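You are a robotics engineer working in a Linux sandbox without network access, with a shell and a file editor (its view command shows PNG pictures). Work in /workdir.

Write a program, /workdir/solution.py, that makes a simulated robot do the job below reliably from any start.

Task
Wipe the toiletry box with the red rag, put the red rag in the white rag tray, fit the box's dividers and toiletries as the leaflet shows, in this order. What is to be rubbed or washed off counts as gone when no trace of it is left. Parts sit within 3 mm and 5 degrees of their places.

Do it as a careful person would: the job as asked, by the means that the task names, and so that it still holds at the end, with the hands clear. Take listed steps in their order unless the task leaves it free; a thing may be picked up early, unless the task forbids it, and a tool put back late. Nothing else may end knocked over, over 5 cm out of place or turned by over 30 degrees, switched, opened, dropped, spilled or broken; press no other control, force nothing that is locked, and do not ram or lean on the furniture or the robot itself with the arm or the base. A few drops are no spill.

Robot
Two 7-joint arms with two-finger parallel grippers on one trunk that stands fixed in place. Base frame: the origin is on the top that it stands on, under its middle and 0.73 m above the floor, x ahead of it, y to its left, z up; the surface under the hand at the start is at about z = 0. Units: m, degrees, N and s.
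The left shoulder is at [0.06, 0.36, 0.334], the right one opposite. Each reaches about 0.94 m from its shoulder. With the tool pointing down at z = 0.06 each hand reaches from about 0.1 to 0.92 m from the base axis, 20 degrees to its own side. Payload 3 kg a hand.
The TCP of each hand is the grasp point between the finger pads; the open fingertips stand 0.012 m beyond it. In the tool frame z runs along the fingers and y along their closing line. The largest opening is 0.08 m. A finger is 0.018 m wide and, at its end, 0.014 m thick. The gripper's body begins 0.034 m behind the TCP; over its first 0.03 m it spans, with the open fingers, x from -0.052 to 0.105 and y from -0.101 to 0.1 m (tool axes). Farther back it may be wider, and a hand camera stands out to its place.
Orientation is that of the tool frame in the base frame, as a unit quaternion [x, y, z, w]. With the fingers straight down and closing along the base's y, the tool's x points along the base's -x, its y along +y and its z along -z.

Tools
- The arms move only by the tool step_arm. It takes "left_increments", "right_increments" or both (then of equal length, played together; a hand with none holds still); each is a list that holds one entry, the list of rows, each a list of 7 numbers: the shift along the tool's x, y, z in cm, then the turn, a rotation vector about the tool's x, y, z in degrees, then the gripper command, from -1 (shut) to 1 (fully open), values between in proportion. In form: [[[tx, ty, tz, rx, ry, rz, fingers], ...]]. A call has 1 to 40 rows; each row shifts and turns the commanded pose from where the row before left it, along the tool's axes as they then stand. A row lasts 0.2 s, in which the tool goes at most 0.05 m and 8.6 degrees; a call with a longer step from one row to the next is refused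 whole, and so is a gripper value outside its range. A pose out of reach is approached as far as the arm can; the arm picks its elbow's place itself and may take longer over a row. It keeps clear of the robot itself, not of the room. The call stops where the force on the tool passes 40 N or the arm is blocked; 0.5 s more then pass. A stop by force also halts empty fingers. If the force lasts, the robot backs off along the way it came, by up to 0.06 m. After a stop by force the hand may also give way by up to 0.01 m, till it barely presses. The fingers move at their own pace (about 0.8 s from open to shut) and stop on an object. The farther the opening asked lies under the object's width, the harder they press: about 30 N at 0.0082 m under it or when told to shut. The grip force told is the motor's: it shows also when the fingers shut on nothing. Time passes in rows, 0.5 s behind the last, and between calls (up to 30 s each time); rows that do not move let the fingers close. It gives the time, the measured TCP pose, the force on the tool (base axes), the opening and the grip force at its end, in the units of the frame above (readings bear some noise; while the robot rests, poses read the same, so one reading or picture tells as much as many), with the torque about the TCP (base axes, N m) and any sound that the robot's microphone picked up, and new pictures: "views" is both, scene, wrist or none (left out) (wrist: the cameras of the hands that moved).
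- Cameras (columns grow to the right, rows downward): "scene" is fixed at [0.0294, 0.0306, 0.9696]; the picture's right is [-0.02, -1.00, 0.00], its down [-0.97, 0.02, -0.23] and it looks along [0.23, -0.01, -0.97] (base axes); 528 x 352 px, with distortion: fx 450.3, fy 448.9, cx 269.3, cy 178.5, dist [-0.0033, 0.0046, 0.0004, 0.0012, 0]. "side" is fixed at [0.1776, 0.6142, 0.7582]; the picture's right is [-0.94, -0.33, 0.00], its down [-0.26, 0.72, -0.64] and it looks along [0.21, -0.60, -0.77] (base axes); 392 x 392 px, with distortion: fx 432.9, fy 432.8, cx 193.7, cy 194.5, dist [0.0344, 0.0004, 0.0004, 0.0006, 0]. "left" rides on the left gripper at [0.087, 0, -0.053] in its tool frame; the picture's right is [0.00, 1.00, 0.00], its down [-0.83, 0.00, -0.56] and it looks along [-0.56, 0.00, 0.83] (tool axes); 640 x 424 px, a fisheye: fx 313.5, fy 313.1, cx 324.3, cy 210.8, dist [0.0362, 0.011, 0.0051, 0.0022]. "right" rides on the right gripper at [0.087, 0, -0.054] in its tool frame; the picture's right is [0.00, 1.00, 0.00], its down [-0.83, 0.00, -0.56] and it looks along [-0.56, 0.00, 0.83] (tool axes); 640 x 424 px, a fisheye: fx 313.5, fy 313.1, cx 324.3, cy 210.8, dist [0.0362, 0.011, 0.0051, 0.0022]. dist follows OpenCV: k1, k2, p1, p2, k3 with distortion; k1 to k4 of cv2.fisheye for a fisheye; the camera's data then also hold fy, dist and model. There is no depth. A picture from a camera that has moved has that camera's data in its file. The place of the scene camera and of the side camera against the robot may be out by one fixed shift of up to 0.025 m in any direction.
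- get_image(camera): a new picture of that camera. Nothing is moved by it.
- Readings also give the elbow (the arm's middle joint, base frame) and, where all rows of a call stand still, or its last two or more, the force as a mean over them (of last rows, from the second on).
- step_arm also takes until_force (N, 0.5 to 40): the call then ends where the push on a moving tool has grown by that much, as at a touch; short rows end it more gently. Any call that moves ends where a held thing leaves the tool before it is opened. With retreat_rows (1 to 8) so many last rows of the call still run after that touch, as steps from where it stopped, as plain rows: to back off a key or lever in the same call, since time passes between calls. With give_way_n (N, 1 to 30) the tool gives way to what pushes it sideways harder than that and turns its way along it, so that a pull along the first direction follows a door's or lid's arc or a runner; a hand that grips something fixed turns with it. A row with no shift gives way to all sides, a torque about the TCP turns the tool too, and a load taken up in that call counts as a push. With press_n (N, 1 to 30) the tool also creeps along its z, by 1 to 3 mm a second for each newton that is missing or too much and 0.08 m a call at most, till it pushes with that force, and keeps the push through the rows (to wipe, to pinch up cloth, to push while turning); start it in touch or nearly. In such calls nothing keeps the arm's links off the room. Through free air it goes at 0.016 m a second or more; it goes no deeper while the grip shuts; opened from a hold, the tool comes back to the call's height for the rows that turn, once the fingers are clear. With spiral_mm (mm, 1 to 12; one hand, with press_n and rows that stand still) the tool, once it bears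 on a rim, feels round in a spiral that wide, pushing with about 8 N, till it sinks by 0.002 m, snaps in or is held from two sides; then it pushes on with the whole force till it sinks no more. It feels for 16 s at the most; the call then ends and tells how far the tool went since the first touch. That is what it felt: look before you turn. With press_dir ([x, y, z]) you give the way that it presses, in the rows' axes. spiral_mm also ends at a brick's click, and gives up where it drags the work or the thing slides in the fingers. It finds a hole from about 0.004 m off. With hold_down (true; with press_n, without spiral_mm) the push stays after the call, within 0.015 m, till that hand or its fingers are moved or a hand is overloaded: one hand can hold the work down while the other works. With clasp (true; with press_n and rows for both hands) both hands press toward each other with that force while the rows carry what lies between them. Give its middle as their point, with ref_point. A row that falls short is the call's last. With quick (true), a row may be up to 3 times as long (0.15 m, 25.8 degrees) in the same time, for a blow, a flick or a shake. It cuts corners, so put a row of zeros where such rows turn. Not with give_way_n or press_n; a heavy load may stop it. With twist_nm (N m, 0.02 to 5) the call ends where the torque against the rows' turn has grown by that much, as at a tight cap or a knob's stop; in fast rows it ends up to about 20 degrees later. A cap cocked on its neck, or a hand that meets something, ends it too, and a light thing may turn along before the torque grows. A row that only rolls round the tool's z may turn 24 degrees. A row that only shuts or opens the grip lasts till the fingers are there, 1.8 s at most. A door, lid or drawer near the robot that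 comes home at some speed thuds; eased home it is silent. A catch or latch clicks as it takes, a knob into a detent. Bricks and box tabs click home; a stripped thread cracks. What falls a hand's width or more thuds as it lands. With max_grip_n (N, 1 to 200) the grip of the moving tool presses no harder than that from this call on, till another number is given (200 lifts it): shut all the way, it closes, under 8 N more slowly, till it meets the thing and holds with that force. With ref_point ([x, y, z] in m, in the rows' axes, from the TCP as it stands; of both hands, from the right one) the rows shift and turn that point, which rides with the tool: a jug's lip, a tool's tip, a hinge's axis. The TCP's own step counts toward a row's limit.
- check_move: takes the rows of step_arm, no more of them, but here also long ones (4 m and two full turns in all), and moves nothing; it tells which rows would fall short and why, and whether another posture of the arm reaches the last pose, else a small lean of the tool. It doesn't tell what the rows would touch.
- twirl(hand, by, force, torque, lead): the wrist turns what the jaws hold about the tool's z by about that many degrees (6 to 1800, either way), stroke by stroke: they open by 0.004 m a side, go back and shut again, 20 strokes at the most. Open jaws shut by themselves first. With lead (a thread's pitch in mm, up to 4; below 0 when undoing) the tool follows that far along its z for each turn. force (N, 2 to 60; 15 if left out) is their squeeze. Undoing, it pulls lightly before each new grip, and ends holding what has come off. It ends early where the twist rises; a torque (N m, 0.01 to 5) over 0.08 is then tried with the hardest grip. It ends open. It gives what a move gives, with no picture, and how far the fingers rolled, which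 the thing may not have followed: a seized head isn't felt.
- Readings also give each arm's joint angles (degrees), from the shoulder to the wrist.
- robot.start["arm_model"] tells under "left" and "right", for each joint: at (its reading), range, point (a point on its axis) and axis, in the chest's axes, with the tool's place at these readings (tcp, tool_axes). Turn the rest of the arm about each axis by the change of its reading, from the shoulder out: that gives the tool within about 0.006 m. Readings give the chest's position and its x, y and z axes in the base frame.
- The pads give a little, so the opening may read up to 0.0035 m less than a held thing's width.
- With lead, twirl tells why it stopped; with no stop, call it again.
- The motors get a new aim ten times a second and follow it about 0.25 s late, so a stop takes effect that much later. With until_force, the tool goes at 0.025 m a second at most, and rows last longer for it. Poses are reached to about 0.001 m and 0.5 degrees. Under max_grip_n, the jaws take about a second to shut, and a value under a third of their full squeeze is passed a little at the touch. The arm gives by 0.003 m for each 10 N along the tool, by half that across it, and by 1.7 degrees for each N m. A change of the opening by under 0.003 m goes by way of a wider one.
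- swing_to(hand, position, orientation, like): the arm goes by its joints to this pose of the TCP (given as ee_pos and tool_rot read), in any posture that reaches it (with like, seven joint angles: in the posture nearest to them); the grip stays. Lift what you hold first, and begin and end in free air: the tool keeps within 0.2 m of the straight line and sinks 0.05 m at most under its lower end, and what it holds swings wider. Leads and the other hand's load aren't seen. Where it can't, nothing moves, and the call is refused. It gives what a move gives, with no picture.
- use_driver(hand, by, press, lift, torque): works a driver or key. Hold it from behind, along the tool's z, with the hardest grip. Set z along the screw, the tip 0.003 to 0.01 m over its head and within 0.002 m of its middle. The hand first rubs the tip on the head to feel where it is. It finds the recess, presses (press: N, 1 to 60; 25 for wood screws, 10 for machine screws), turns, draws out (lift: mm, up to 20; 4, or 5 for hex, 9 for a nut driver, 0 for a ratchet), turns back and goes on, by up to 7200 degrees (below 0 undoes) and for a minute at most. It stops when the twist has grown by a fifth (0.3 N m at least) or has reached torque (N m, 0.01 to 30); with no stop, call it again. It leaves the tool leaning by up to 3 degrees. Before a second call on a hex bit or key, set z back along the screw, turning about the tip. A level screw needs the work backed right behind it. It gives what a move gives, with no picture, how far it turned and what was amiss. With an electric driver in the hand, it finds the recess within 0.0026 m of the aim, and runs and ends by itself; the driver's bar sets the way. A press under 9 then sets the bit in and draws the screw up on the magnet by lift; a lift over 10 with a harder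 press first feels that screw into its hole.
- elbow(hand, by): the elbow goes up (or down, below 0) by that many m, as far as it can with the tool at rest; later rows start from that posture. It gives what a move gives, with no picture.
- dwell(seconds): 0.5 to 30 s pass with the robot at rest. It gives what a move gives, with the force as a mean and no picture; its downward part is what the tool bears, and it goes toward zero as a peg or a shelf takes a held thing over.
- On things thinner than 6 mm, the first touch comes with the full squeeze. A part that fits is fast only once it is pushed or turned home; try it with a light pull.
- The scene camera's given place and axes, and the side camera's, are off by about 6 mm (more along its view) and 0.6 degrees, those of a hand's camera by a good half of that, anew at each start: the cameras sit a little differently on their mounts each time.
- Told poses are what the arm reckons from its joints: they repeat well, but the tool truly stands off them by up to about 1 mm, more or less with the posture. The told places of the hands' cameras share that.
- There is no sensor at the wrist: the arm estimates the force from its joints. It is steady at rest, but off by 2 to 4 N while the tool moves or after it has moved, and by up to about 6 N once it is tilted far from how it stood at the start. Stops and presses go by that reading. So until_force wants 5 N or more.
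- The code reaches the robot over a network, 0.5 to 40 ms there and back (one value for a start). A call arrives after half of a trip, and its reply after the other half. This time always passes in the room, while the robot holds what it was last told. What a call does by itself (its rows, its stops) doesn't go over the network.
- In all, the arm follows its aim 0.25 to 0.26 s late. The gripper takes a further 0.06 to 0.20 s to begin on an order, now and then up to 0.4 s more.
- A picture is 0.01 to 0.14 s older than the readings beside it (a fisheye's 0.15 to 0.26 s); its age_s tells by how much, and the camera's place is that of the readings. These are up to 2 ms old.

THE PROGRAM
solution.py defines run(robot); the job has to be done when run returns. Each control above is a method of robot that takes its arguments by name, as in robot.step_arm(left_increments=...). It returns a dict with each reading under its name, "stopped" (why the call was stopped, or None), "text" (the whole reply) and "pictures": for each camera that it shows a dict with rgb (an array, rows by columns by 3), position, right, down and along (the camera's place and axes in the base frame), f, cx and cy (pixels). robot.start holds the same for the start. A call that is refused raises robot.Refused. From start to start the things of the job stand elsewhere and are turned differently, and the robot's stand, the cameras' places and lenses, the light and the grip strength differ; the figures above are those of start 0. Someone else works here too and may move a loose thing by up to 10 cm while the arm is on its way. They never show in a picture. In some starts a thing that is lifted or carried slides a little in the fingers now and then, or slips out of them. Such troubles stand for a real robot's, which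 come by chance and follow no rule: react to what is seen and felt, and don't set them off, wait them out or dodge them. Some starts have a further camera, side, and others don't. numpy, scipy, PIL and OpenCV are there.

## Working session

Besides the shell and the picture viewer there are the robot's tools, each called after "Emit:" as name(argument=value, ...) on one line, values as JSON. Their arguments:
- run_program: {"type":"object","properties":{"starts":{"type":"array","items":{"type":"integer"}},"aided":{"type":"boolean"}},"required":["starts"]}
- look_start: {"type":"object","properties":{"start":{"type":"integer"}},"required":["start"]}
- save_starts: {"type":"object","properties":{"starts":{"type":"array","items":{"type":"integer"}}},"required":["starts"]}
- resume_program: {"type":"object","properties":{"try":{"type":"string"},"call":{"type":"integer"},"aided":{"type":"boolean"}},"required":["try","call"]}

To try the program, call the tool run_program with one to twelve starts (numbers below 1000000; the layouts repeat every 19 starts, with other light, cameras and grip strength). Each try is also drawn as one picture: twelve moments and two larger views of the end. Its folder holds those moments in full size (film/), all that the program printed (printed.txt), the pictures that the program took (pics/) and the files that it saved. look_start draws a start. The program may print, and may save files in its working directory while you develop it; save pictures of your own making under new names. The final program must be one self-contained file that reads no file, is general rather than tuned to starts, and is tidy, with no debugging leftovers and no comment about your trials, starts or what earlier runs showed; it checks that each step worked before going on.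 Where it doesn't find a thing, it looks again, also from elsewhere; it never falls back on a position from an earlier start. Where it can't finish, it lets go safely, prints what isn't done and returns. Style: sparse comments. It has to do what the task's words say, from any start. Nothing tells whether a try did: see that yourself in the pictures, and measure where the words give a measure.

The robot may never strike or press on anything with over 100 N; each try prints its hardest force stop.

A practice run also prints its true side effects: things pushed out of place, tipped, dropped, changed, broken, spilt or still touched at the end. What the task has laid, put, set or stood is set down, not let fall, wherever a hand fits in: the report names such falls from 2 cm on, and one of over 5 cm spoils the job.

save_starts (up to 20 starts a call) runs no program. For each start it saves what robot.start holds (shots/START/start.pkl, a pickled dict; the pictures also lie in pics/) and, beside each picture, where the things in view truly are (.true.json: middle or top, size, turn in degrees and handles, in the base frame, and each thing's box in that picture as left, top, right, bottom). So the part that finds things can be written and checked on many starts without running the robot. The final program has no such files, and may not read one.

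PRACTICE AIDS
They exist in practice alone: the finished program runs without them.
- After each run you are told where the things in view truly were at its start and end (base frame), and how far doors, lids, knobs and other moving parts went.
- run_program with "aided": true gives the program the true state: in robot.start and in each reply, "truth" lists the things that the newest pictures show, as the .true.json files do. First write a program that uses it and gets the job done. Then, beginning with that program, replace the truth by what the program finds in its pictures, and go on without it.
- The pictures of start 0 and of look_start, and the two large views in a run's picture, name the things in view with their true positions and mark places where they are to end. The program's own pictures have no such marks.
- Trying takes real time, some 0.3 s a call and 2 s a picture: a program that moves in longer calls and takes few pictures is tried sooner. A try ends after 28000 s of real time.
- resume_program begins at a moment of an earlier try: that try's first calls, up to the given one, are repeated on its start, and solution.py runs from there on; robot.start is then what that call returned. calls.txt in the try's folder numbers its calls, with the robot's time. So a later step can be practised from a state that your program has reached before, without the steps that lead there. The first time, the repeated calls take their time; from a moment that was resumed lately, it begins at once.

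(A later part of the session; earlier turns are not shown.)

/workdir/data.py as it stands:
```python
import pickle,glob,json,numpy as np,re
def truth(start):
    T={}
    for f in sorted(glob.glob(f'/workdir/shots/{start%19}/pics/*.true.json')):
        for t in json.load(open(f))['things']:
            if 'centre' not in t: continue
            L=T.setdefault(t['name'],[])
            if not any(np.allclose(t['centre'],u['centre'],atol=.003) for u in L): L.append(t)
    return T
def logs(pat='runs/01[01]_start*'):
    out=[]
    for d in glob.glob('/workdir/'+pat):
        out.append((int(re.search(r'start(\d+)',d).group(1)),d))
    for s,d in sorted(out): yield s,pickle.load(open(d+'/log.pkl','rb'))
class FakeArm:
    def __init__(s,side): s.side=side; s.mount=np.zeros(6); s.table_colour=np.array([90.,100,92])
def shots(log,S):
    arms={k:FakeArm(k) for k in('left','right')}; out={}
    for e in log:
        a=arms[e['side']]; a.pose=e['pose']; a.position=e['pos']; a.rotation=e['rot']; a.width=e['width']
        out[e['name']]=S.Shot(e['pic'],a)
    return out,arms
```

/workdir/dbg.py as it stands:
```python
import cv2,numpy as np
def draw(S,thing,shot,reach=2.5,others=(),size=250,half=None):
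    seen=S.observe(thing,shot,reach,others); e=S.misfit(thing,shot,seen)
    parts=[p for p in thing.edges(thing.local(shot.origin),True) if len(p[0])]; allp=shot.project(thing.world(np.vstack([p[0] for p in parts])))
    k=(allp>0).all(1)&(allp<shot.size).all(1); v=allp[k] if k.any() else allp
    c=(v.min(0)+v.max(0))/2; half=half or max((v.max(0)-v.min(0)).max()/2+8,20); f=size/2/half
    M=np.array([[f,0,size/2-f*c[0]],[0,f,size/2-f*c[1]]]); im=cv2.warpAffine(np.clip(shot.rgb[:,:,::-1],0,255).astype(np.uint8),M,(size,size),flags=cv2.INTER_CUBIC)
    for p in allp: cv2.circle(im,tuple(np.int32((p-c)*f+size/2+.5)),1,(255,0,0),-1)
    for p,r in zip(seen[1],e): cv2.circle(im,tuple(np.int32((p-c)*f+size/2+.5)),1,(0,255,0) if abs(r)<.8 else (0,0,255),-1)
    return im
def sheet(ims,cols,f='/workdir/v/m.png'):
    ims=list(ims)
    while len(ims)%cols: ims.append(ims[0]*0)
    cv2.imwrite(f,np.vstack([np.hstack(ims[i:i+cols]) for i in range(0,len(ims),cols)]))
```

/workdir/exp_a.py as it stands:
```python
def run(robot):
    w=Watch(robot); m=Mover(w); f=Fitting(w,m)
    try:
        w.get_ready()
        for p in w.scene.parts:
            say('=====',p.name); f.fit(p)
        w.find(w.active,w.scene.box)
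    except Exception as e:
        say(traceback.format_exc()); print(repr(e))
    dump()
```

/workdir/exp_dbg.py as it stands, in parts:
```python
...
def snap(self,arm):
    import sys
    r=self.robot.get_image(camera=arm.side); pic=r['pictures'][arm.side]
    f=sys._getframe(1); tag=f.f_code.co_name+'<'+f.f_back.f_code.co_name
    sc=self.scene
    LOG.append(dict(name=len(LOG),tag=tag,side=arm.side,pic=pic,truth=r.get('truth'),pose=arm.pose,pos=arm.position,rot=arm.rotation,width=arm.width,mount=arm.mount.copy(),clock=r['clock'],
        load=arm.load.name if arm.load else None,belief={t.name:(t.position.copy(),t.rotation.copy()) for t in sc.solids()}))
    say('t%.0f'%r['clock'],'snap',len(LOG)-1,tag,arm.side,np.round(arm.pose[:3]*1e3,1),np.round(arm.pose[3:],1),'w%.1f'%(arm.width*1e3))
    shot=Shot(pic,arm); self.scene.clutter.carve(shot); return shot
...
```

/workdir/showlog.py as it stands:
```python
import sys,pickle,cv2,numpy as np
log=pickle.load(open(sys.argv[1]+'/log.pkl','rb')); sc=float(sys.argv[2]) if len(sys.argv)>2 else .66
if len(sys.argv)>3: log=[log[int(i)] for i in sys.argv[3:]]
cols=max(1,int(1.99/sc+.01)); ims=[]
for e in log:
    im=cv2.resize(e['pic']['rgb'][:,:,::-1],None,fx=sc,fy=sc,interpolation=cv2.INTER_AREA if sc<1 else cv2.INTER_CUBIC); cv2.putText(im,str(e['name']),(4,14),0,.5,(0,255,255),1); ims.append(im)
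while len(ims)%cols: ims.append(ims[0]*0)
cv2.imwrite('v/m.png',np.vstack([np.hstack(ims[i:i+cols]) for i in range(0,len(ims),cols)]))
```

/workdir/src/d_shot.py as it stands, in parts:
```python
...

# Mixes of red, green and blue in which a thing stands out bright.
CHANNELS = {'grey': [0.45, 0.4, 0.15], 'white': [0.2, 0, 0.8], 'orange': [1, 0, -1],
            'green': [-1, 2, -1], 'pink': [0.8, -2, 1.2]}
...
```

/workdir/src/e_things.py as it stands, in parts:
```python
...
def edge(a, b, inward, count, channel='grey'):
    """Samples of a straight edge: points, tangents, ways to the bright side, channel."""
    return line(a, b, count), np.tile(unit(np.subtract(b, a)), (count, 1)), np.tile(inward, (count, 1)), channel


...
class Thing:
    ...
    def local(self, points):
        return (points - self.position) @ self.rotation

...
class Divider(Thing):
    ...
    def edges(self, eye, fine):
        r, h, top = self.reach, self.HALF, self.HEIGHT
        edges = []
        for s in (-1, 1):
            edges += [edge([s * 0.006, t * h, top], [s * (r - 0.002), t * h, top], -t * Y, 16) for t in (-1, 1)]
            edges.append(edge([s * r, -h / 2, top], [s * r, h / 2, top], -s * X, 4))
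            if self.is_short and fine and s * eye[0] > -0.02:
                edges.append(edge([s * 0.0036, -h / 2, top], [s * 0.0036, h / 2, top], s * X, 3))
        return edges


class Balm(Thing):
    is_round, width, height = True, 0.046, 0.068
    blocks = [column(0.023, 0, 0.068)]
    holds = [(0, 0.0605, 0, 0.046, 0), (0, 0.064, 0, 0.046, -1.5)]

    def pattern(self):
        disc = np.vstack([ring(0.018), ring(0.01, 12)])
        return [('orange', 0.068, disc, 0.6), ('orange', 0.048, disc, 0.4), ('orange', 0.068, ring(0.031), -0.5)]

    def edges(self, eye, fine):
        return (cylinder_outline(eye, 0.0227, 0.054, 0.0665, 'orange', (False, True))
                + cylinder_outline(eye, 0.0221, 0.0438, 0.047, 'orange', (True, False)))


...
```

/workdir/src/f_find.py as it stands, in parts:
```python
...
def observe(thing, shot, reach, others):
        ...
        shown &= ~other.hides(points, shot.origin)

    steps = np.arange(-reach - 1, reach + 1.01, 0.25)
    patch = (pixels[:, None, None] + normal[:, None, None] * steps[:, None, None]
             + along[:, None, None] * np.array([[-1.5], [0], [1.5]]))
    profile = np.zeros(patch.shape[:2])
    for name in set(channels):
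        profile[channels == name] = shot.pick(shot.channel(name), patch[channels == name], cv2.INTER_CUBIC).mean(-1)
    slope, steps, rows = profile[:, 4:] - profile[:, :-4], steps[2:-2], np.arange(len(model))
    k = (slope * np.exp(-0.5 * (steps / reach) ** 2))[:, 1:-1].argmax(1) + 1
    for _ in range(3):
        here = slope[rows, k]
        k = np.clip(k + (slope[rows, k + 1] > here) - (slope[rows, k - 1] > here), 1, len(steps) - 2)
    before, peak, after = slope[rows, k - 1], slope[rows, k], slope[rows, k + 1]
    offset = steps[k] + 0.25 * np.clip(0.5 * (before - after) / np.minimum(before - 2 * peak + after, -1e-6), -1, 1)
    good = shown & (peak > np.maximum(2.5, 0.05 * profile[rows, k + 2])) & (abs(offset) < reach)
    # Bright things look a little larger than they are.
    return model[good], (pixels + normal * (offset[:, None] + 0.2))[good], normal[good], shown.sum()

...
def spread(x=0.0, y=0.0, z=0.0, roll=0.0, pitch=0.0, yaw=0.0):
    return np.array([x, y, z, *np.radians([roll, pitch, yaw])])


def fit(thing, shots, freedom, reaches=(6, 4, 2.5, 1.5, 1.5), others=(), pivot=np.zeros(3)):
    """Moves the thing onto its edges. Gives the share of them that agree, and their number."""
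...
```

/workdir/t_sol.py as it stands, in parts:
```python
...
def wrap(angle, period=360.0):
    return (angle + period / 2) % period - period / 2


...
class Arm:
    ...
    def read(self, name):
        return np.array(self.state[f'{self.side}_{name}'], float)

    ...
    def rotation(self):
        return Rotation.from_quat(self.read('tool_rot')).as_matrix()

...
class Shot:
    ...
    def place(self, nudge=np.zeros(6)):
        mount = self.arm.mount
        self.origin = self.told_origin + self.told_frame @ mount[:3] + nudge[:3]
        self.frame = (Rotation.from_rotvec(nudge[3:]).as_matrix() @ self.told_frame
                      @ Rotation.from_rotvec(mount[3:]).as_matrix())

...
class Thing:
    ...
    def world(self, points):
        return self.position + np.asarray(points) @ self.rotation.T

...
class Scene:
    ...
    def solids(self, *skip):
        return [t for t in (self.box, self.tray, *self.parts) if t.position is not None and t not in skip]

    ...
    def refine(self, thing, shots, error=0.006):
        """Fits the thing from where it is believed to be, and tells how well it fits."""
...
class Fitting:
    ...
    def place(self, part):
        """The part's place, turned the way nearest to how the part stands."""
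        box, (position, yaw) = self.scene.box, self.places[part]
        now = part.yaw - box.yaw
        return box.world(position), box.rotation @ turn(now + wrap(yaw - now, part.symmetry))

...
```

Emit:
run_program(starts=[0,5,7,12], aided=true)

```text
start 0: the program ran to its end; ended at 7 s after 7 calls; force stops 0; side effects: none; picture: runs/013_start0/film.png
truly, at the start (base frame, m): red rag middle [0.255, 0.262, 0.016], its own corners [[0.189, 0.319, 0.001], [0.195, 0.27, 0.001], [0.317, 0.179, 0.001], [0.317, 0.321, 0.003]], 42% lying open; toiletry box middle [0.232, 0.005, 0.04], turned 8.0 degrees; white rag tray top [0.39, 0.295, 0.004], turned -91.0 degrees; short divider middle [0.285, -0.129, 0.03], turned -7.0 degrees; short divider middle [0.281, -0.169, 0.03], turned -7.0 degrees; long divider middle [0.276, -0.209, 0.03], turned -7.0 degrees; toner bottle middle [0.319, -0.285, 0.069], turned 85.0 degrees; lotion bottle middle [0.407, -0.053, 0.055], turned 87.0 degrees; balm pot middle [0.184, -0.281, 0.034], turned -88.0 degrees; toiletry leaflet middle [0.577, 0.017, 0.133], turned -90.0 degrees; ring peg middle [0.385, -0.37, 0.028], turned -90.0 degrees; ring peg middle [0.385, -0.41, 0.028], turned -90.0 degrees; tall side middle [0.24, -0.38, 0.081], turned 0.0 degrees; ring peg middle [0.385, -0.45, 0.028], turned -90.0 degrees; tall side middle [0.24, -0.42, 0.081], turned 0.0 degrees; divider holder middle [0.281, -0.169, 0.01], turned -7.0 degrees
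truly, at the end (base frame, m): red rag middle [0.255, 0.262, 0.016], its own corners [[0.189, 0.319, 0.001], [0.195, 0.27, 0.001], [0.317, 0.179, 0.001], [0.317, 0.321, 0.003]], 42% lying open; toiletry box middle [0.232, 0.005, 0.04], turned 8.0 degrees; white rag tray top [0.39, 0.295, 0.004], turned -91.0 degrees; short divider middle [0.285, -0.129, 0.03], turned -7.0 degrees; short divider middle [0.281, -0.169, 0.03], turned -7.0 degrees; long divider middle [0.276, -0.209, 0.03], turned -7.0 degrees; toner bottle middle [0.319, -0.285, 0.069], turned 85.0 degrees; lotion bottle middle [0.407, -0.053, 0.055], turned 87.0 degrees; balm pot middle [0.184, -0.281, 0.034], turned -88.0 degrees; ring peg middle [0.385, -0.37, 0.028], turned -90.0 degrees; tall side middle [0.24, -0.38, 0.081], turned 0.0 degrees; divider holder middle [0.281, -0.169, 0.01], turned -7.0 degrees; ring peg middle [0.385, -0.41, 0.028], turned -90.0 degrees; tall side middle [0.24, -0.42, 0.081], turned 0.0 degrees; label feeder middle [0.256, 0.7, 0.038], turned -90.0 degrees; toiletry leaflet middle [0.577, 0.017, 0.133], turned -90.0 degrees
KeyError('clock')

start 5: the program ran to its end; ended at 7 s after 7 calls; force stops 0; side effects: none; picture: runs/013_start5/film.png
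truly, at the start (base frame, m): red rag middle [0.305, 0.362, 0.017], its own corners [[0.24, 0.418, 0.001], [0.245, 0.37, 0.001], [0.364, 0.278, 0.001], [0.358, 0.434, 0.016]], 43% lying open; toiletry box middle [0.366, 0.135, 0.04], turned 21.0 degrees; white rag tray top [0.435, 0.365, 0.004], turned -90.0 degrees; short divider middle [0.358, -0.051, 0.03], turned -1.0 degrees; short divider middle [0.357, -0.091, 0.03], turned -1.0 degrees; long divider middle [0.356, -0.131, 0.03], turned -1.0 degrees; toner bottle middle [0.48, -0.026, 0.069], turned -172.0 degrees; lotion bottle middle [0.474, -0.203, 0.055], turned 100.0 degrees; balm pot middle [0.263, -0.19, 0.034], turned -92.0 degrees; toiletry leaflet middle [0.629, 0.13, 0.133], turned -90.0 degrees; white rag tray middle [0.435, 0.365, 0.013], turned -90.0 degrees; divider holder middle [0.357, -0.091, 0.01], turned -1.0 degrees; ring peg middle [0.435, -0.27, 0.028], turned -90.0 degrees; ring peg middle [0.435, -0.31, 0.028], turned -90.0 degrees; tall side middle [0.29, -0.28, 0.081], turned 0.0 degrees; ring peg middle [0.435, -0.35, 0.028], turned -90.0 degrees
truly, at the end (base frame, m): red rag middle [0.305, 0.362, 0.017], its own corners [[0.24, 0.418, 0.001], [0.245, 0.37, 0.001], [0.364, 0.278, 0.001], [0.358, 0.434, 0.016]], 43% lying open; toiletry box middle [0.366, 0.135, 0.04], turned 21.0 degrees; white rag tray top [0.435, 0.365, 0.004], turned -90.0 degrees; short divider middle [0.358, -0.051, 0.03], turned -1.0 degrees; short divider middle [0.357, -0.091, 0.03], turned -1.0 degrees; long divider middle [0.356, -0.131, 0.03], turned -1.0 degrees; toner bottle middle [0.48, -0.026, 0.069], turned -172.0 degrees; lotion bottle middle [0.474, -0.203, 0.055], turned 100.0 degrees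; balm pot middle [0.263, -0.19, 0.034], turned -92.0 degrees; tall side middle [0.29, -0.28, 0.081], turned 0.0 degrees; tall side middle [0.29, -0.32, 0.081], turned 0.0 degrees; ring peg middle [0.435, -0.27, 0.028], turned -90.0 degrees; upper divider middle [0.29, -0.36, 0.068], turned 0.0 degrees; ring peg middle [0.435, -0.31, 0.028], turned -90.0 degrees; ring peg middle [0.435, -0.35, 0.028], turned -90.0 degrees; wedge key middle [0.436, -0.386, 0.024], turned 0.0 degrees
KeyError('clock')

start 7: the program ran to its end; ended at 7 s after 7 calls; force stops 0; side effects: none; picture: runs/013_start7/film.png
truly, at the start (base frame, m): red rag middle [0.305, 0.262, 0.016], its own corners [[0.238, 0.319, 0.001], [0.245, 0.27, 0.001], [0.369, 0.182, 0.001], [0.37, 0.32, 0.001]], 43% lying open; toiletry box middle [0.239, 0.001, 0.04], turned -179.0 degrees; white rag tray top [0.442, 0.251, 0.004], turned -91.0 degrees; short divider middle [0.249, -0.13, 0.03], turned 5.0 degrees; short divider middle [0.252, -0.169, 0.03], turned 5.0 degrees; long divider middle [0.255, -0.209, 0.03], turned 5.0 degrees; toner bottle middle [0.272, -0.288, 0.069], turned 159.0 degrees; lotion bottle middle [0.418, -0.214, 0.055], turned 14.0 degrees; balm pot middle [0.437, -0.104, 0.034], turned 68.0 degrees; toiletry leaflet middle [0.629, 0.03, 0.133], turned -90.0 degrees; ring peg middle [0.435, -0.37, 0.028], turned -90.0 degrees; ring peg middle [0.435, -0.41, 0.028], turned -90.0 degrees; tall side middle [0.29, -0.38, 0.081], turned 0.0 degrees; white rag tray middle [0.442, 0.251, 0.013], turned -91.0 degrees; ring peg middle [0.435, -0.45, 0.028], turned -90.0 degrees; tall side middle [0.29, -0.42, 0.081], turned 0.0 degrees
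truly, at the end (base frame, m): red rag middle [0.305, 0.262, 0.016], its own corners [[0.238, 0.319, 0.001], [0.245, 0.27, 0.001], [0.369, 0.182, 0.001], [0.37, 0.32, 0.001]], 43% lying open; toiletry box middle [0.239, 0.001, 0.04], turned -179.0 degrees; white rag tray top [0.442, 0.251, 0.004], turned -91.0 degrees; short divider middle [0.249, -0.13, 0.03], turned 5.0 degrees; short divider middle [0.252, -0.169, 0.03], turned 5.0 degrees; long divider middle [0.255, -0.209, 0.03], turned 5.0 degrees; toner bottle middle [0.272, -0.288, 0.069], turned 159.0 degrees; lotion bottle middle [0.418, -0.214, 0.055], turned 14.0 degrees; balm pot middle [0.437, -0.104, 0.034], turned 68.0 degrees; tall side middle [0.29, -0.38, 0.081], turned 0.0 degrees; ring peg middle [0.435, -0.37, 0.028], turned -90.0 degrees; address label middle [0.28, 0.7, 0.075], turned -90.0 degrees; tall side middle [0.29, -0.42, 0.081], turned 0.0 degrees; ring peg middle [0.435, -0.41, 0.028], turned -90.0 degrees; divider holder middle [0.252, -0.169, 0.01], turned 5.0 degrees; label feeder middle [0.306, 0.7, 0.038], turned -90.0 degrees
KeyError('clock')

start 12: the program ran to its end; ended at 7 s after 7 calls; force stops 0; side effects: none; picture: runs/013_start12/film.png
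truly, at the start (base frame, m): red rag middle [0.305, 0.262, 0.016], its own corners [[0.237, 0.318, 0.001], [0.245, 0.27, 0.001], [0.368, 0.18, 0.001], [0.371, 0.318, 0.001]], 42% lying open; toiletry box middle [0.268, 0.004, 0.04], turned -14.0 degrees; white rag tray top [0.442, 0.291, 0.004], turned -94.0 degrees; short divider middle [0.238, -0.137, 0.03], turned 3.0 degrees; short divider middle [0.241, -0.177, 0.03], turned 3.0 degrees; long divider middle [0.243, -0.217, 0.03], turned 3.0 degrees; toner bottle middle [0.458, -0.17, 0.069], turned -83.0 degrees; lotion bottle middle [0.452, -0.242, 0.055], turned -95.0 degrees; balm pot middle [0.192, -0.289, 0.034], turned -60.0 degrees; toiletry leaflet middle [0.623, -0.035, 0.133], turned -91.0 degrees; ring peg middle [0.435, -0.37, 0.028], turned -90.0 degrees; white rag tray middle [0.442, 0.291, 0.013], turned -94.0 degrees; ring peg middle [0.435, -0.41, 0.028], turned -90.0 degrees; ring peg middle [0.435, -0.45, 0.028], turned -90.0 degrees; tall side middle [0.29, -0.38, 0.081], turned 0.0 degrees; cubby leaflet middle [0.619, -0.58, 0.133], turned -90.0 degrees
truly, at the end (base frame, m): red rag middle [0.305, 0.262, 0.016], its own corners [[0.237, 0.318, 0.001], [0.245, 0.27, 0.001], [0.368, 0.18, 0.001], [0.371, 0.318, 0.001]], 42% lying open; toiletry box middle [0.268, 0.004, 0.04], turned -14.0 degrees; white rag tray top [0.442, 0.291, 0.004], turned -94.0 degrees; short divider middle [0.238, -0.137, 0.03], turned 3.0 degrees; short divider middle [0.241, -0.177, 0.03], turned 3.0 degrees; long divider middle [0.243, -0.217, 0.03], turned 3.0 degrees; toner bottle middle [0.458, -0.17, 0.069], turned -83.0 degrees; lotion bottle middle [0.452, -0.242, 0.055], turned -95.0 degrees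; balm pot middle [0.192, -0.289, 0.034], turned -60.0 degrees; tall side middle [0.29, -0.38, 0.081], turned 0.0 degrees; ring peg middle [0.435, -0.37, 0.028], turned -90.0 degrees; address label middle [0.28, 0.7, 0.075], turned -90.0 degrees; tall side middle [0.29, -0.42, 0.081], turned 0.0 degrees; ring peg middle [0.435, -0.41, 0.028], turned -90.0 degrees; label feeder middle [0.306, 0.7, 0.038], turned -90.0 degrees; divider holder middle [0.241, -0.177, 0.01], turned 3.0 degrees
KeyError('clock')
```

```bash
cd /workdir; sed -i "s/r\['clock'\]/arm.state['clock']/g" exp_dbg.py; cat src/*.py exp_dbg.py exp_a.py > solution.py
```

```text
(no output)
```

Emit:
run_program(starts=[5], aided=true)

```text
start 5: the program ran to its end; ended at 100 s after 62 calls; force stops 0; side effects: ca cross1 is still touched; picture: runs/014_start5/film.png
truly, at the start (base frame, m): red rag middle [0.305, 0.362, 0.017], its own corners [[0.24, 0.418, 0.001], [0.245, 0.37, 0.001], [0.364, 0.278, 0.001], [0.358, 0.434, 0.016]], 43% lying open; toiletry box middle [0.366, 0.135, 0.04], turned 21.0 degrees; white rag tray top [0.435, 0.365, 0.004], turned -90.0 degrees; short divider middle [0.358, -0.051, 0.03], turned -1.0 degrees; short divider middle [0.357, -0.091, 0.03], turned -1.0 degrees; long divider middle [0.356, -0.131, 0.03], turned -1.0 degrees; toner bottle middle [0.48, -0.026, 0.069], turned -172.0 degrees; lotion bottle middle [0.474, -0.203, 0.055], turned 100.0 degrees; balm pot middle [0.263, -0.19, 0.034], turned -92.0 degrees; toiletry leaflet middle [0.629, 0.13, 0.133], turned -90.0 degrees; white rag tray middle [0.435, 0.365, 0.013], turned -90.0 degrees; divider holder middle [0.357, -0.091, 0.01], turned -1.0 degrees; ring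 peg middle [0.435, -0.27, 0.028], turned -90.0 degrees; ring peg middle [0.435, -0.31, 0.028], turned -90.0 degrees; tall side middle [0.29, -0.28, 0.081], turned 0.0 degrees; ring peg middle [0.435, -0.35, 0.028], turned -90.0 degrees
truly, at the end (base frame, m): red rag middle [0.305, 0.362, 0.017], its own corners [[0.24, 0.418, 0.001], [0.245, 0.37, 0.001], [0.364, 0.278, 0.001], [0.358, 0.434, 0.016]], 43% lying open; toiletry box middle [0.366, 0.135, 0.04], turned 21.0 degrees; white rag tray top [0.435, 0.365, 0.004], turned -90.0 degrees; short divider middle [0.358, -0.053, 0.03], turned -2.0 degrees; short divider middle [0.399, 0.147, 0.07], turned -69.0 degrees; long divider middle [0.356, -0.133, 0.03], turned -2.0 degrees; toner bottle middle [0.48, -0.026, 0.069], turned -172.0 degrees; lotion bottle middle [0.474, -0.203, 0.055], turned 100.0 degrees; balm pot middle [0.263, -0.19, 0.034], turned -92.0 degrees; white rag tray middle [0.435, 0.365, 0.013], turned -90.0 degrees; toiletry leaflet middle [0.629, 0.13, 0.133], turned -90.0 degrees; divider holder middle [0.357, -0.093, 0.01], turned -2.0 degrees; low wall middle [0.29, -0.48, 0.049], turned 0.0 degrees; low wall middle [0.29, -0.44, 0.049], turned 0.0 degrees; drawer knob middle [0.435, -0.51, 0.028], turned 90.0 degrees; drawer knob middle [0.435, -0.463, 0.028], turned 90.0 degrees
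Failure('touched')
```

```bash
cd /workdir; cut -c1-230 runs/014_start5/trace.txt | grep -v '^  File\|^    [a-z]'; python3 showlog.py runs/014_start5 1 8 9 11 12 13 14 2>/dev/null || true
```

```text
t7 snap 0 survey<get_ready right [ 403.1 -220.2  357.6] [ 0. 34.  0.] w80.0
t10 snap 1 survey<get_ready right [342.5  20.  328. ] [ 0. 34.  0.] w80.0
t18 snap 2 survey<get_ready left [403.  359.1 358.3] [ 0. 34.  0.] w80.0
t25 snap 3 look_at<calibrate left [356.3  95.2 226.4] [-101.3   34.     0. ] w80.0
t30 snap 4 look_at<calibrate left [402.4 156.4 227.8] [28.7 34.   0. ] w80.0
t40 snap 5 look_at<calibrate right [342.8 171.  226.6] [123.4  34.    0. ] w80.0
t45 snap 6 look_at<calibrate right [407.8 131.6 227.9] [-6.6 34.   0. ] w80.0
===== first short divider
t55 snap 7 look_at<find right [399.2 -92.7 206.9] [-1.4 34.   0. ] w80.0
t59 snap 8 pick<fit right [344.3 -90.2  81.7] [-1.2 10.   0. ] w24.4
t74 snap 9 pick<fit left [ 238.9 -127.3   81.8] [-181.6   10.     0. ] w23.7
t82 snap 10 pick<fit left [343.3 -91.2  82.7] [-1.4 10.   0. ] w23.7
t86   play left 1 {'until_force': 12} [342.8 -92.   45.8] F [-0.7  0.4  0.1] w23.7  []
t90 snap 11 pick<fit left [341.8 -91.6  46.1] [-1.7 10.   0. ] w5.6
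t95 snap 12 sight<sight left [393.7 159.9 128.8] [-68.6   9.9  -0.4] w5.6
     box moved [-0.4  1.3 -1.4] [ 0.05 -0.03  0.01] err [-0.9 -0.4 -1.4] yaw 0.4 tilt 0
     part moved [-0.   0.2 -0. ] [-0.    0.    0.03] err [-0.5  0.2 -0.5] yaw 0.2 tilt 0 | off place [-1.2 -0.9 85.9] [ 0.09  0.03 -0.19]
t97 snap 13 sight<sight left [393.9 159.1  99.6] [-68.7  10.   -0.4] w5.6
     box moved [ 0.7 -0.3  1. ] [-0.03 -0.04  0.01] err [-0.2 -0.4 -0.4] yaw 0.4 tilt 0
     part moved [-0.1  1.4 -0.1] [-0.02  0.01  0.16] err [-2.5 -0.2 -0.8] yaw -0.1 tilt 0 | off place [-2.   1.1 55.6] [ 0.06 -0.    0.47]
t98 snap 14 sight<sight left [394.4 161.1  90.8] [-68.8  10.   -0.3] w5.6
     box moved [-0.8 -0.6  0.4] [-0.01 -0.03 -0.  ] err [-0.7 -1.2 -0.1] yaw 0.4 tilt 0
     part moved [-1.5 -0.1  0.2] [ 0.   -0.04 -0.08] err [-1.4 -1.6 -0.5] yaw 0.4 tilt 0 | off place [-1.2 -0.9 46.5] [ 0.13 -0.05 -0.01]
t100   play left 1 {'until_force': 5} [393.2 161.2  85.4] F [0.7 2.3 1. ] w5.6 stopped in row 1 (left hand): the force on the tool changed by as much as was asked; the commanded pose now li []
t100 snap 15 sight<sight left [393.2 161.2  85.4] [-68.7   9.9  -0.3] w5.6
     box moved [-0.1 -0.1 -0.1] [-0.   -0.02 -0.05] err [-0.8 -1.3 -0.1] yaw 0.4 tilt 0
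     part moved [-0.1  0.1  0. ] [-0.   -0.   -0.01] err [-1.7 -1.6 -0.9] yaw 0.4 tilt 1 | off place [-0.7  0.2 41.2] [ 0.16 -0.06  0.03]
Traceback (most recent call last):
<run_path>.Failure: touched
```

View /workdir/v/m.png

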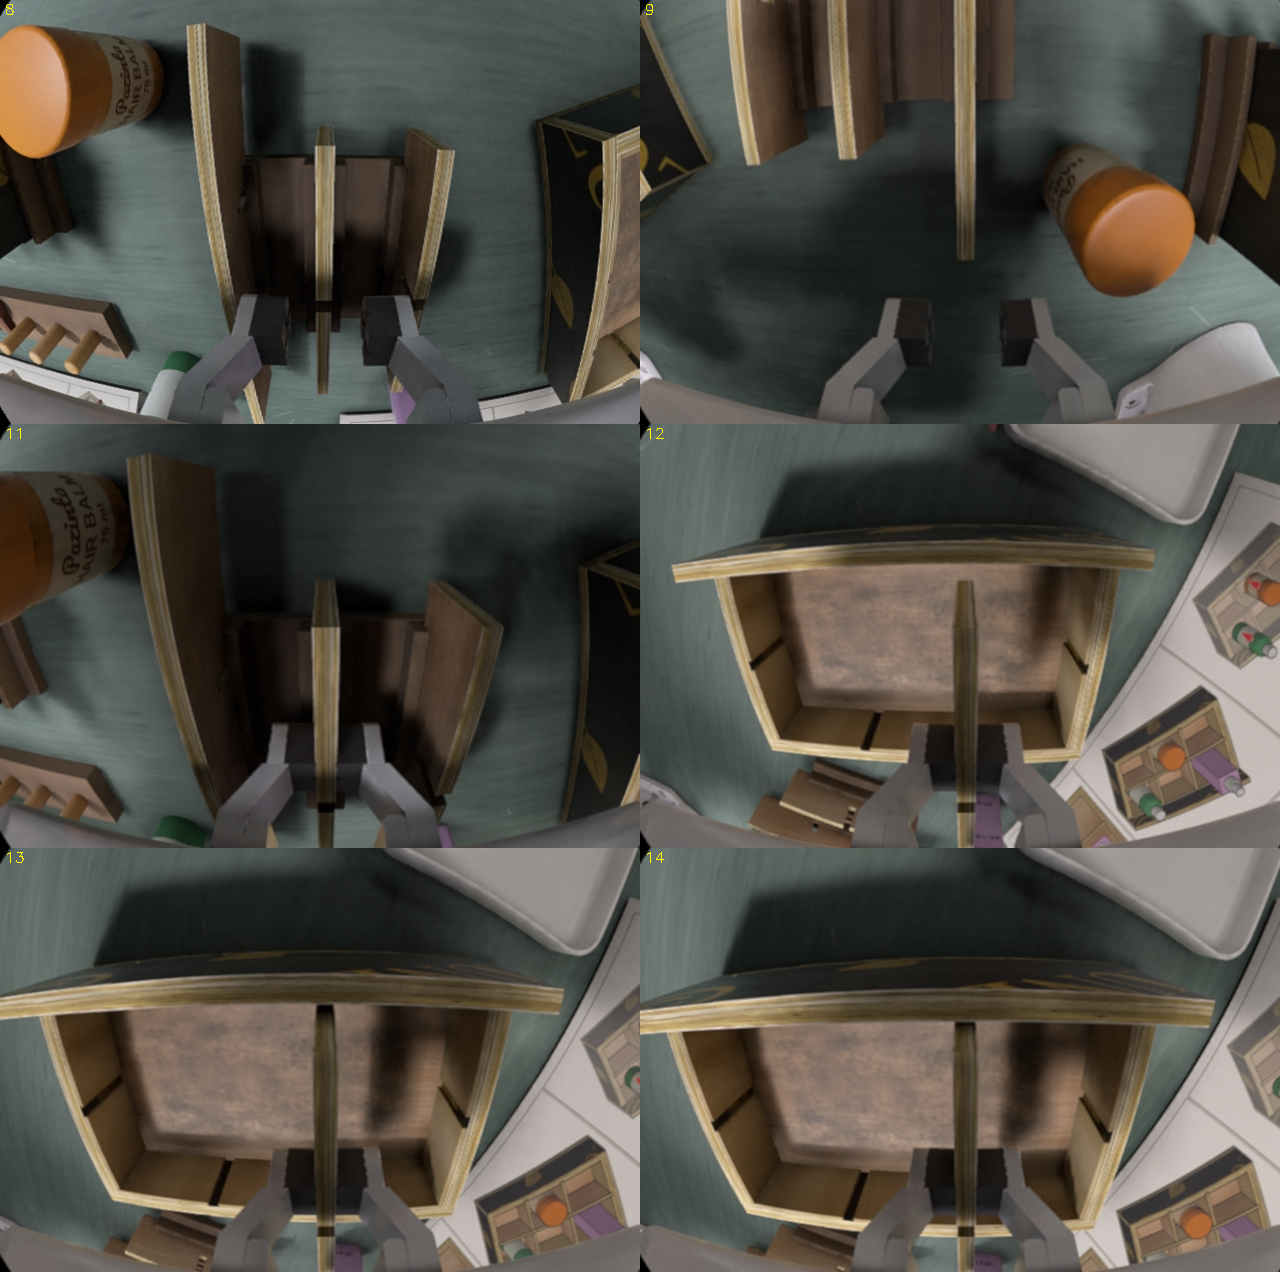

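```bash
cd /workdir; cat > rep.py <<'E'
import os,sys; os.system('cat src/*.py > t_sol.py')
from data import *
import t_sol as S, time
from t_sol import *
from dbg import *
np.set_printoptions(suppress=True,linewidth=220,precision=2)
def load(d):
    log=pickle.load(open(f'runs/{d}/log.pkl','rb')); sh,arms=shots(log,S)
    for e in log:
        a=FakeArm(e['side']); a.mount=e['mount'] if e['mount'].any() else [x for x in log if x['side']==e['side']][-1]['mount']; sh[e['name']].arm=a; sh[e['name']].place()
    return log,sh
def scene(e):
    sc=Scene()
    for t in (sc.box,sc.tray,*sc.parts):
        if t.name in e['belief']: t.position,t.rotation=[x.copy() for x in e['belief'][t.name]]
    return sc
def cmp(t,e):
    c=[o for o in e['truth'] if o['name'] in t.name and 'centre' in o]
    if not c: return '-'
    o=min(c,key=lambda o:np.linalg.norm(np.array(o['centre'])-t.position))
    c=t.world(Z*t.blocks[-1][1][2]/2 if not isinstance(t,Box) else Z*.04)
    return 'err %s yaw %.1f'%(np.round((c-o['centre'])*1e3,1),wrap(t.yaw-o['yaw'],t.symmetry))
E
cat > t1.py <<'E'
from rep import *
log,sh=load('014_start5'); ims=[]
for k in (7,8,10,11):
    sc=scene(log[k if k!=10 else 8]); p=sc.shorts[0]; print(k,cmp(p,log[k])); q=sc.refine(p,[sh[k]]); print('  ',q,cmp(p,log[k])); ims.append(draw(S,p,sh[k],1.5,sc.solids(p,sc.tray),size=480))
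sheet(ims,2)
E
python3 t1.py
```

```text
7 err [ 0.7 -0.4  0.1] yaw -0.4
   0.9358974358974359 err [ 1.3  0.1 -0.1] yaw -0.2
8 err [ 1.3  0.1 -0.2] yaw -0.2
   0.49333333333333335 err [ 0.8 -0.1  0.3] yaw -1.6
10 err [ 1.3  0.1 -0.2] yaw -0.2
   0.56 err [-0.6 -0.9 -0.2] yaw -0.7
11 err [-0.6 -0.3 -1.2] yaw 0.3
   0.6844919786096256 err [-0.8 -0.7 -0.3] yaw 0.5
```

View /workdir/v/m.png

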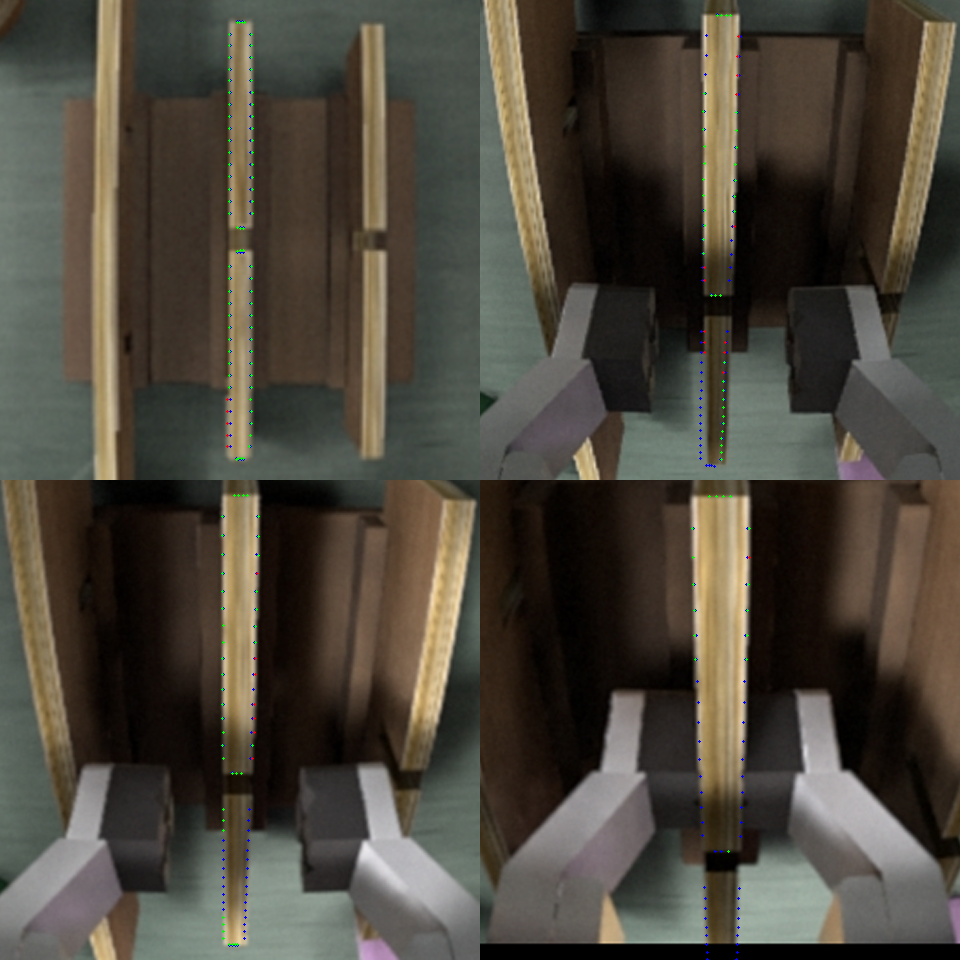

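```bash
cd /workdir; python3 - <<'E'
p='src/f_find.py'; s=open(p).read()
s=s.replace("""steps[2:-2], np.arange(len(model))
""","""steps[2:-2], np.arange(len(model))
    slope = np.where((channels == 'any')[:, None], abs(slope), slope)
""")
open(p,'w').write(s)
p='src/d_shot.py'; s=open(p).read()
s=s.replace("CHANNELS = {'grey': [0.45, 0.4, 0.15], ","CHANNELS = {'grey': [0.45, 0.4, 0.15], 'any': [0.4, 0.35, 0.25], ")
s=s.replace("stands out bright.","stands out bright; 'any' is for edges of either sense.")
open(p,'w').write(s)
p='src/e_things.py'; s=open(p).read()
i=s.index("        r, h, top = self.reach"); j=s.index("class Balm")
s=s[:i]+'''        r, h, top = self.reach, self.HALF, self.HEIGHT
        # From close by, the hand's shadow can make it darker than what lies behind it.
        close = eye[2] < top + 0.14
        sense, edges = 'any' if close else 'grey', []
        for s in (-1, 1):
            edges += [edge([s * 0.006, t * h, top], [s * (r - 0.002), t * h, top], -t * Y, 16, sense) for t in (-1, 1)]
            edges.append(edge([s * r, -h / 2, top], [s * r, h / 2, top], -s * X, 4, sense))
            if self.is_short and (close or fine) and s * eye[0] > -0.02:
                edges.append(edge([s * 0.0036, -h / 2, top], [s * 0.0036, h / 2, top], s * X, 3))
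            if close and s * eye[0] > r + 0.008 and abs(eye[1]) < h:
                edges += [edge([s * r, t * h, 0.002], [s * r, t * h, top - 0.002], -t * Y, 6, sense) for t in (-1, 1)]
                edges.append(edge([s * r, -h / 2, 0], [s * r, h / 2, 0], Z, 4, sense))
        return edges


'''+s[j:]
open(p,'w').write(s)
E
cat > t1.py <<'E'
from rep import *
log,sh=load('014_start5'); ims=[]
for k in (8,10,11):
    sc=scene(log[k if k!=10 else 8]); p=sc.shorts[0]; print(k,cmp(p,log[k])); q=sc.refine(p,[sh[k]]); print('  ',q,cmp(p,log[k]),p.local(sh[k].tcp)*1e3); ims.append(draw(S,p,sh[k],1.5,sc.solids(p,sc.tray),size=400))
rel=(p.position-sh[11].tcp)@sh[11].tool, sh[11].tool.T@p.rotation
for k in (11,12,13,14,15):
    x=sh[k]
    for d,a in(([0,0,0],0),([.003,0,0],0),([0,0,-.003],0),([0,0,0],3),([0,0,0],-3)):
        p.position,p.rotation=x.tcp+x.tool@rel[0],x.tool@rel[1]; pv=p.local(x.tcp); R0=p.rotation
        p.rotation=p.rotation@Rotation.from_euler('y',a,degrees=True).as_matrix(); p.position=x.tcp-p.rotation@pv+R0@d
        q=fit(p,[x],spread(.004,.0003,.004,.2,4,.2),(14,8,4,2.5,1.5,1.5),[sc.box],pivot=pv)
        print(k,d,a,np.round(q,2),(p.local(x.tcp)-pv)*1e3,Rotation.from_matrix(R0.T@p.rotation).as_rotvec(degrees=True))
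        if a==0 and not any(d) and k in(12,13,14): ims.append(draw(S,p,x,1.5,[sc.box],size=400))
sheet(ims,3)
E
python3 t1.py
```

```text
8 err [ 1.3  0.1 -0.2] yaw -0.2
   0.6703296703296703 err [ 1.1  0.4 -0.4] yaw -0.7 [-13.76  -0.    74.13]
10 err [ 1.3  0.1 -0.2] yaw -0.2
   0.6593406593406593 err [-0.5 -0.3 -0.3] yaw 0.0 [-13.18  -0.09  75.  ]
11 err [-0.6 -0.3 -1.2] yaw 0.3
   0.6875 err [-0.8 -0.4 -0.3] yaw 0.8 [14.4 -0.5 37.4]
11 [0, 0, 0] 0 [ 0.88 28.  ] [-0.69 -0.02 -3.63] [ 0.11  1.53 -0.08]
11 [0.003, 0, 0] 0 [ 0.85 28.  ] [-0.73 -0.02 -3.76] [ 0.1   1.55 -0.08]
11 [0, 0, -0.003] 0 [ 0.88 28.  ] [-0.61 -0.02 -3.34] [ 0.09  1.47 -0.08]
11 [0, 0, 0] 3 [ 0.85 28.  ] [-0.72 -0.02 -3.73] [ 0.1   1.56 -0.08]
11 [0, 0, 0] -3 [ 0.88 28.  ] [-0.68 -0.02 -3.58] [ 0.1   1.51 -0.08]
12 [0, 0, 0] 0 [ 0.54 19.  ] [3.18 0.15 4.73] [-0.01 -0.01 -0.07]
12 [0.003, 0, 0] 0 [ 0.49 19.  ] [-4.7   0.17  3.3 ] [ 0.01  2.19 -0.06]
12 [0, 0, -0.003] 0 [ 0.51 18.  ] [1.34 0.16 7.53] [ 0.01 -7.39 -0.04]
12 [0, 0, 0] 3 [ 0.6 21. ] [3.14 0.15 4.6 ] [-0.02  0.02 -0.08]
12 [0, 0, 0] -3 [ 0.51 18.  ] [0.98 0.21 6.74] [ 0.01 -7.2  -0.02]
13 [0, 0, 0] 0 [ 0.69 22.  ] [ 4.81 -0.06  3.56] [0.11 0.33 0.05]
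13 [0.003, 0, 0] 0 [ 0.54 15.  ] [-1.7  -0.07  1.65] [-0.04  5.81 -0.03]
13 [0, 0, -0.003] 0 [ 0.75 27.  ] [-0.47 -0.06 -0.53] [ 0.04 12.08  0.03]
13 [0, 0, 0] 3 [ 0.75 27.  ] [-0.53 -0.06 -1.15] [ 0.04 12.14  0.02]
13 [0, 0, 0] -3 [ 0.66 21.  ] [ 5.29 -0.06  4.53] [ 0.14 -1.06  0.08]
14 [0, 0, 0] 0 [ 0.84 21.  ] [0.9  0.09 0.83] [ 0.03  8.62 -0.01]
14 [0.003, 0, 0] 0 [ 0.74 17.  ] [-2.46  0.1  -2.35] [ 0.01  9.25 -0.01]
14 [0, 0, -0.003] 0 [ 0.88 22.  ] [0.93 0.09 0.88] [ 0.04  8.66 -0.01]
14 [0, 0, 0] 3 [ 0.84 21.  ] [0.97 0.08 0.92] [ 0.04  8.85 -0.01]
14 [0, 0, 0] -3 [ 0.76 19.  ] [4.63 0.09 2.8 ] [ 0.01  1.28 -0.04]
15 [0, 0, 0] 0 [ 0.65 13.  ] [ 1.2  -0.    2.66] [-0.    3.4  -0.02]
15 [0.003, 0, 0] 0 [ 0.73 16.  ] [-1.45 -0.01  2.88] [-0.    2.43 -0.01]
15 [0, 0, -0.003] 0 [ 0.73 16.  ] [-1.4  -0.01  3.66] [-0.    1.87 -0.01]
15 [0, 0, 0] 3 [ 0.73 16.  ] [-0.81 -0.02  1.68] [-0.    5.41 -0.02]
15 [0, 0, 0] -3 [ 0.65 13.  ] [ 0.51 -0.01  3.59] [0.   0.73 0.  ]
```

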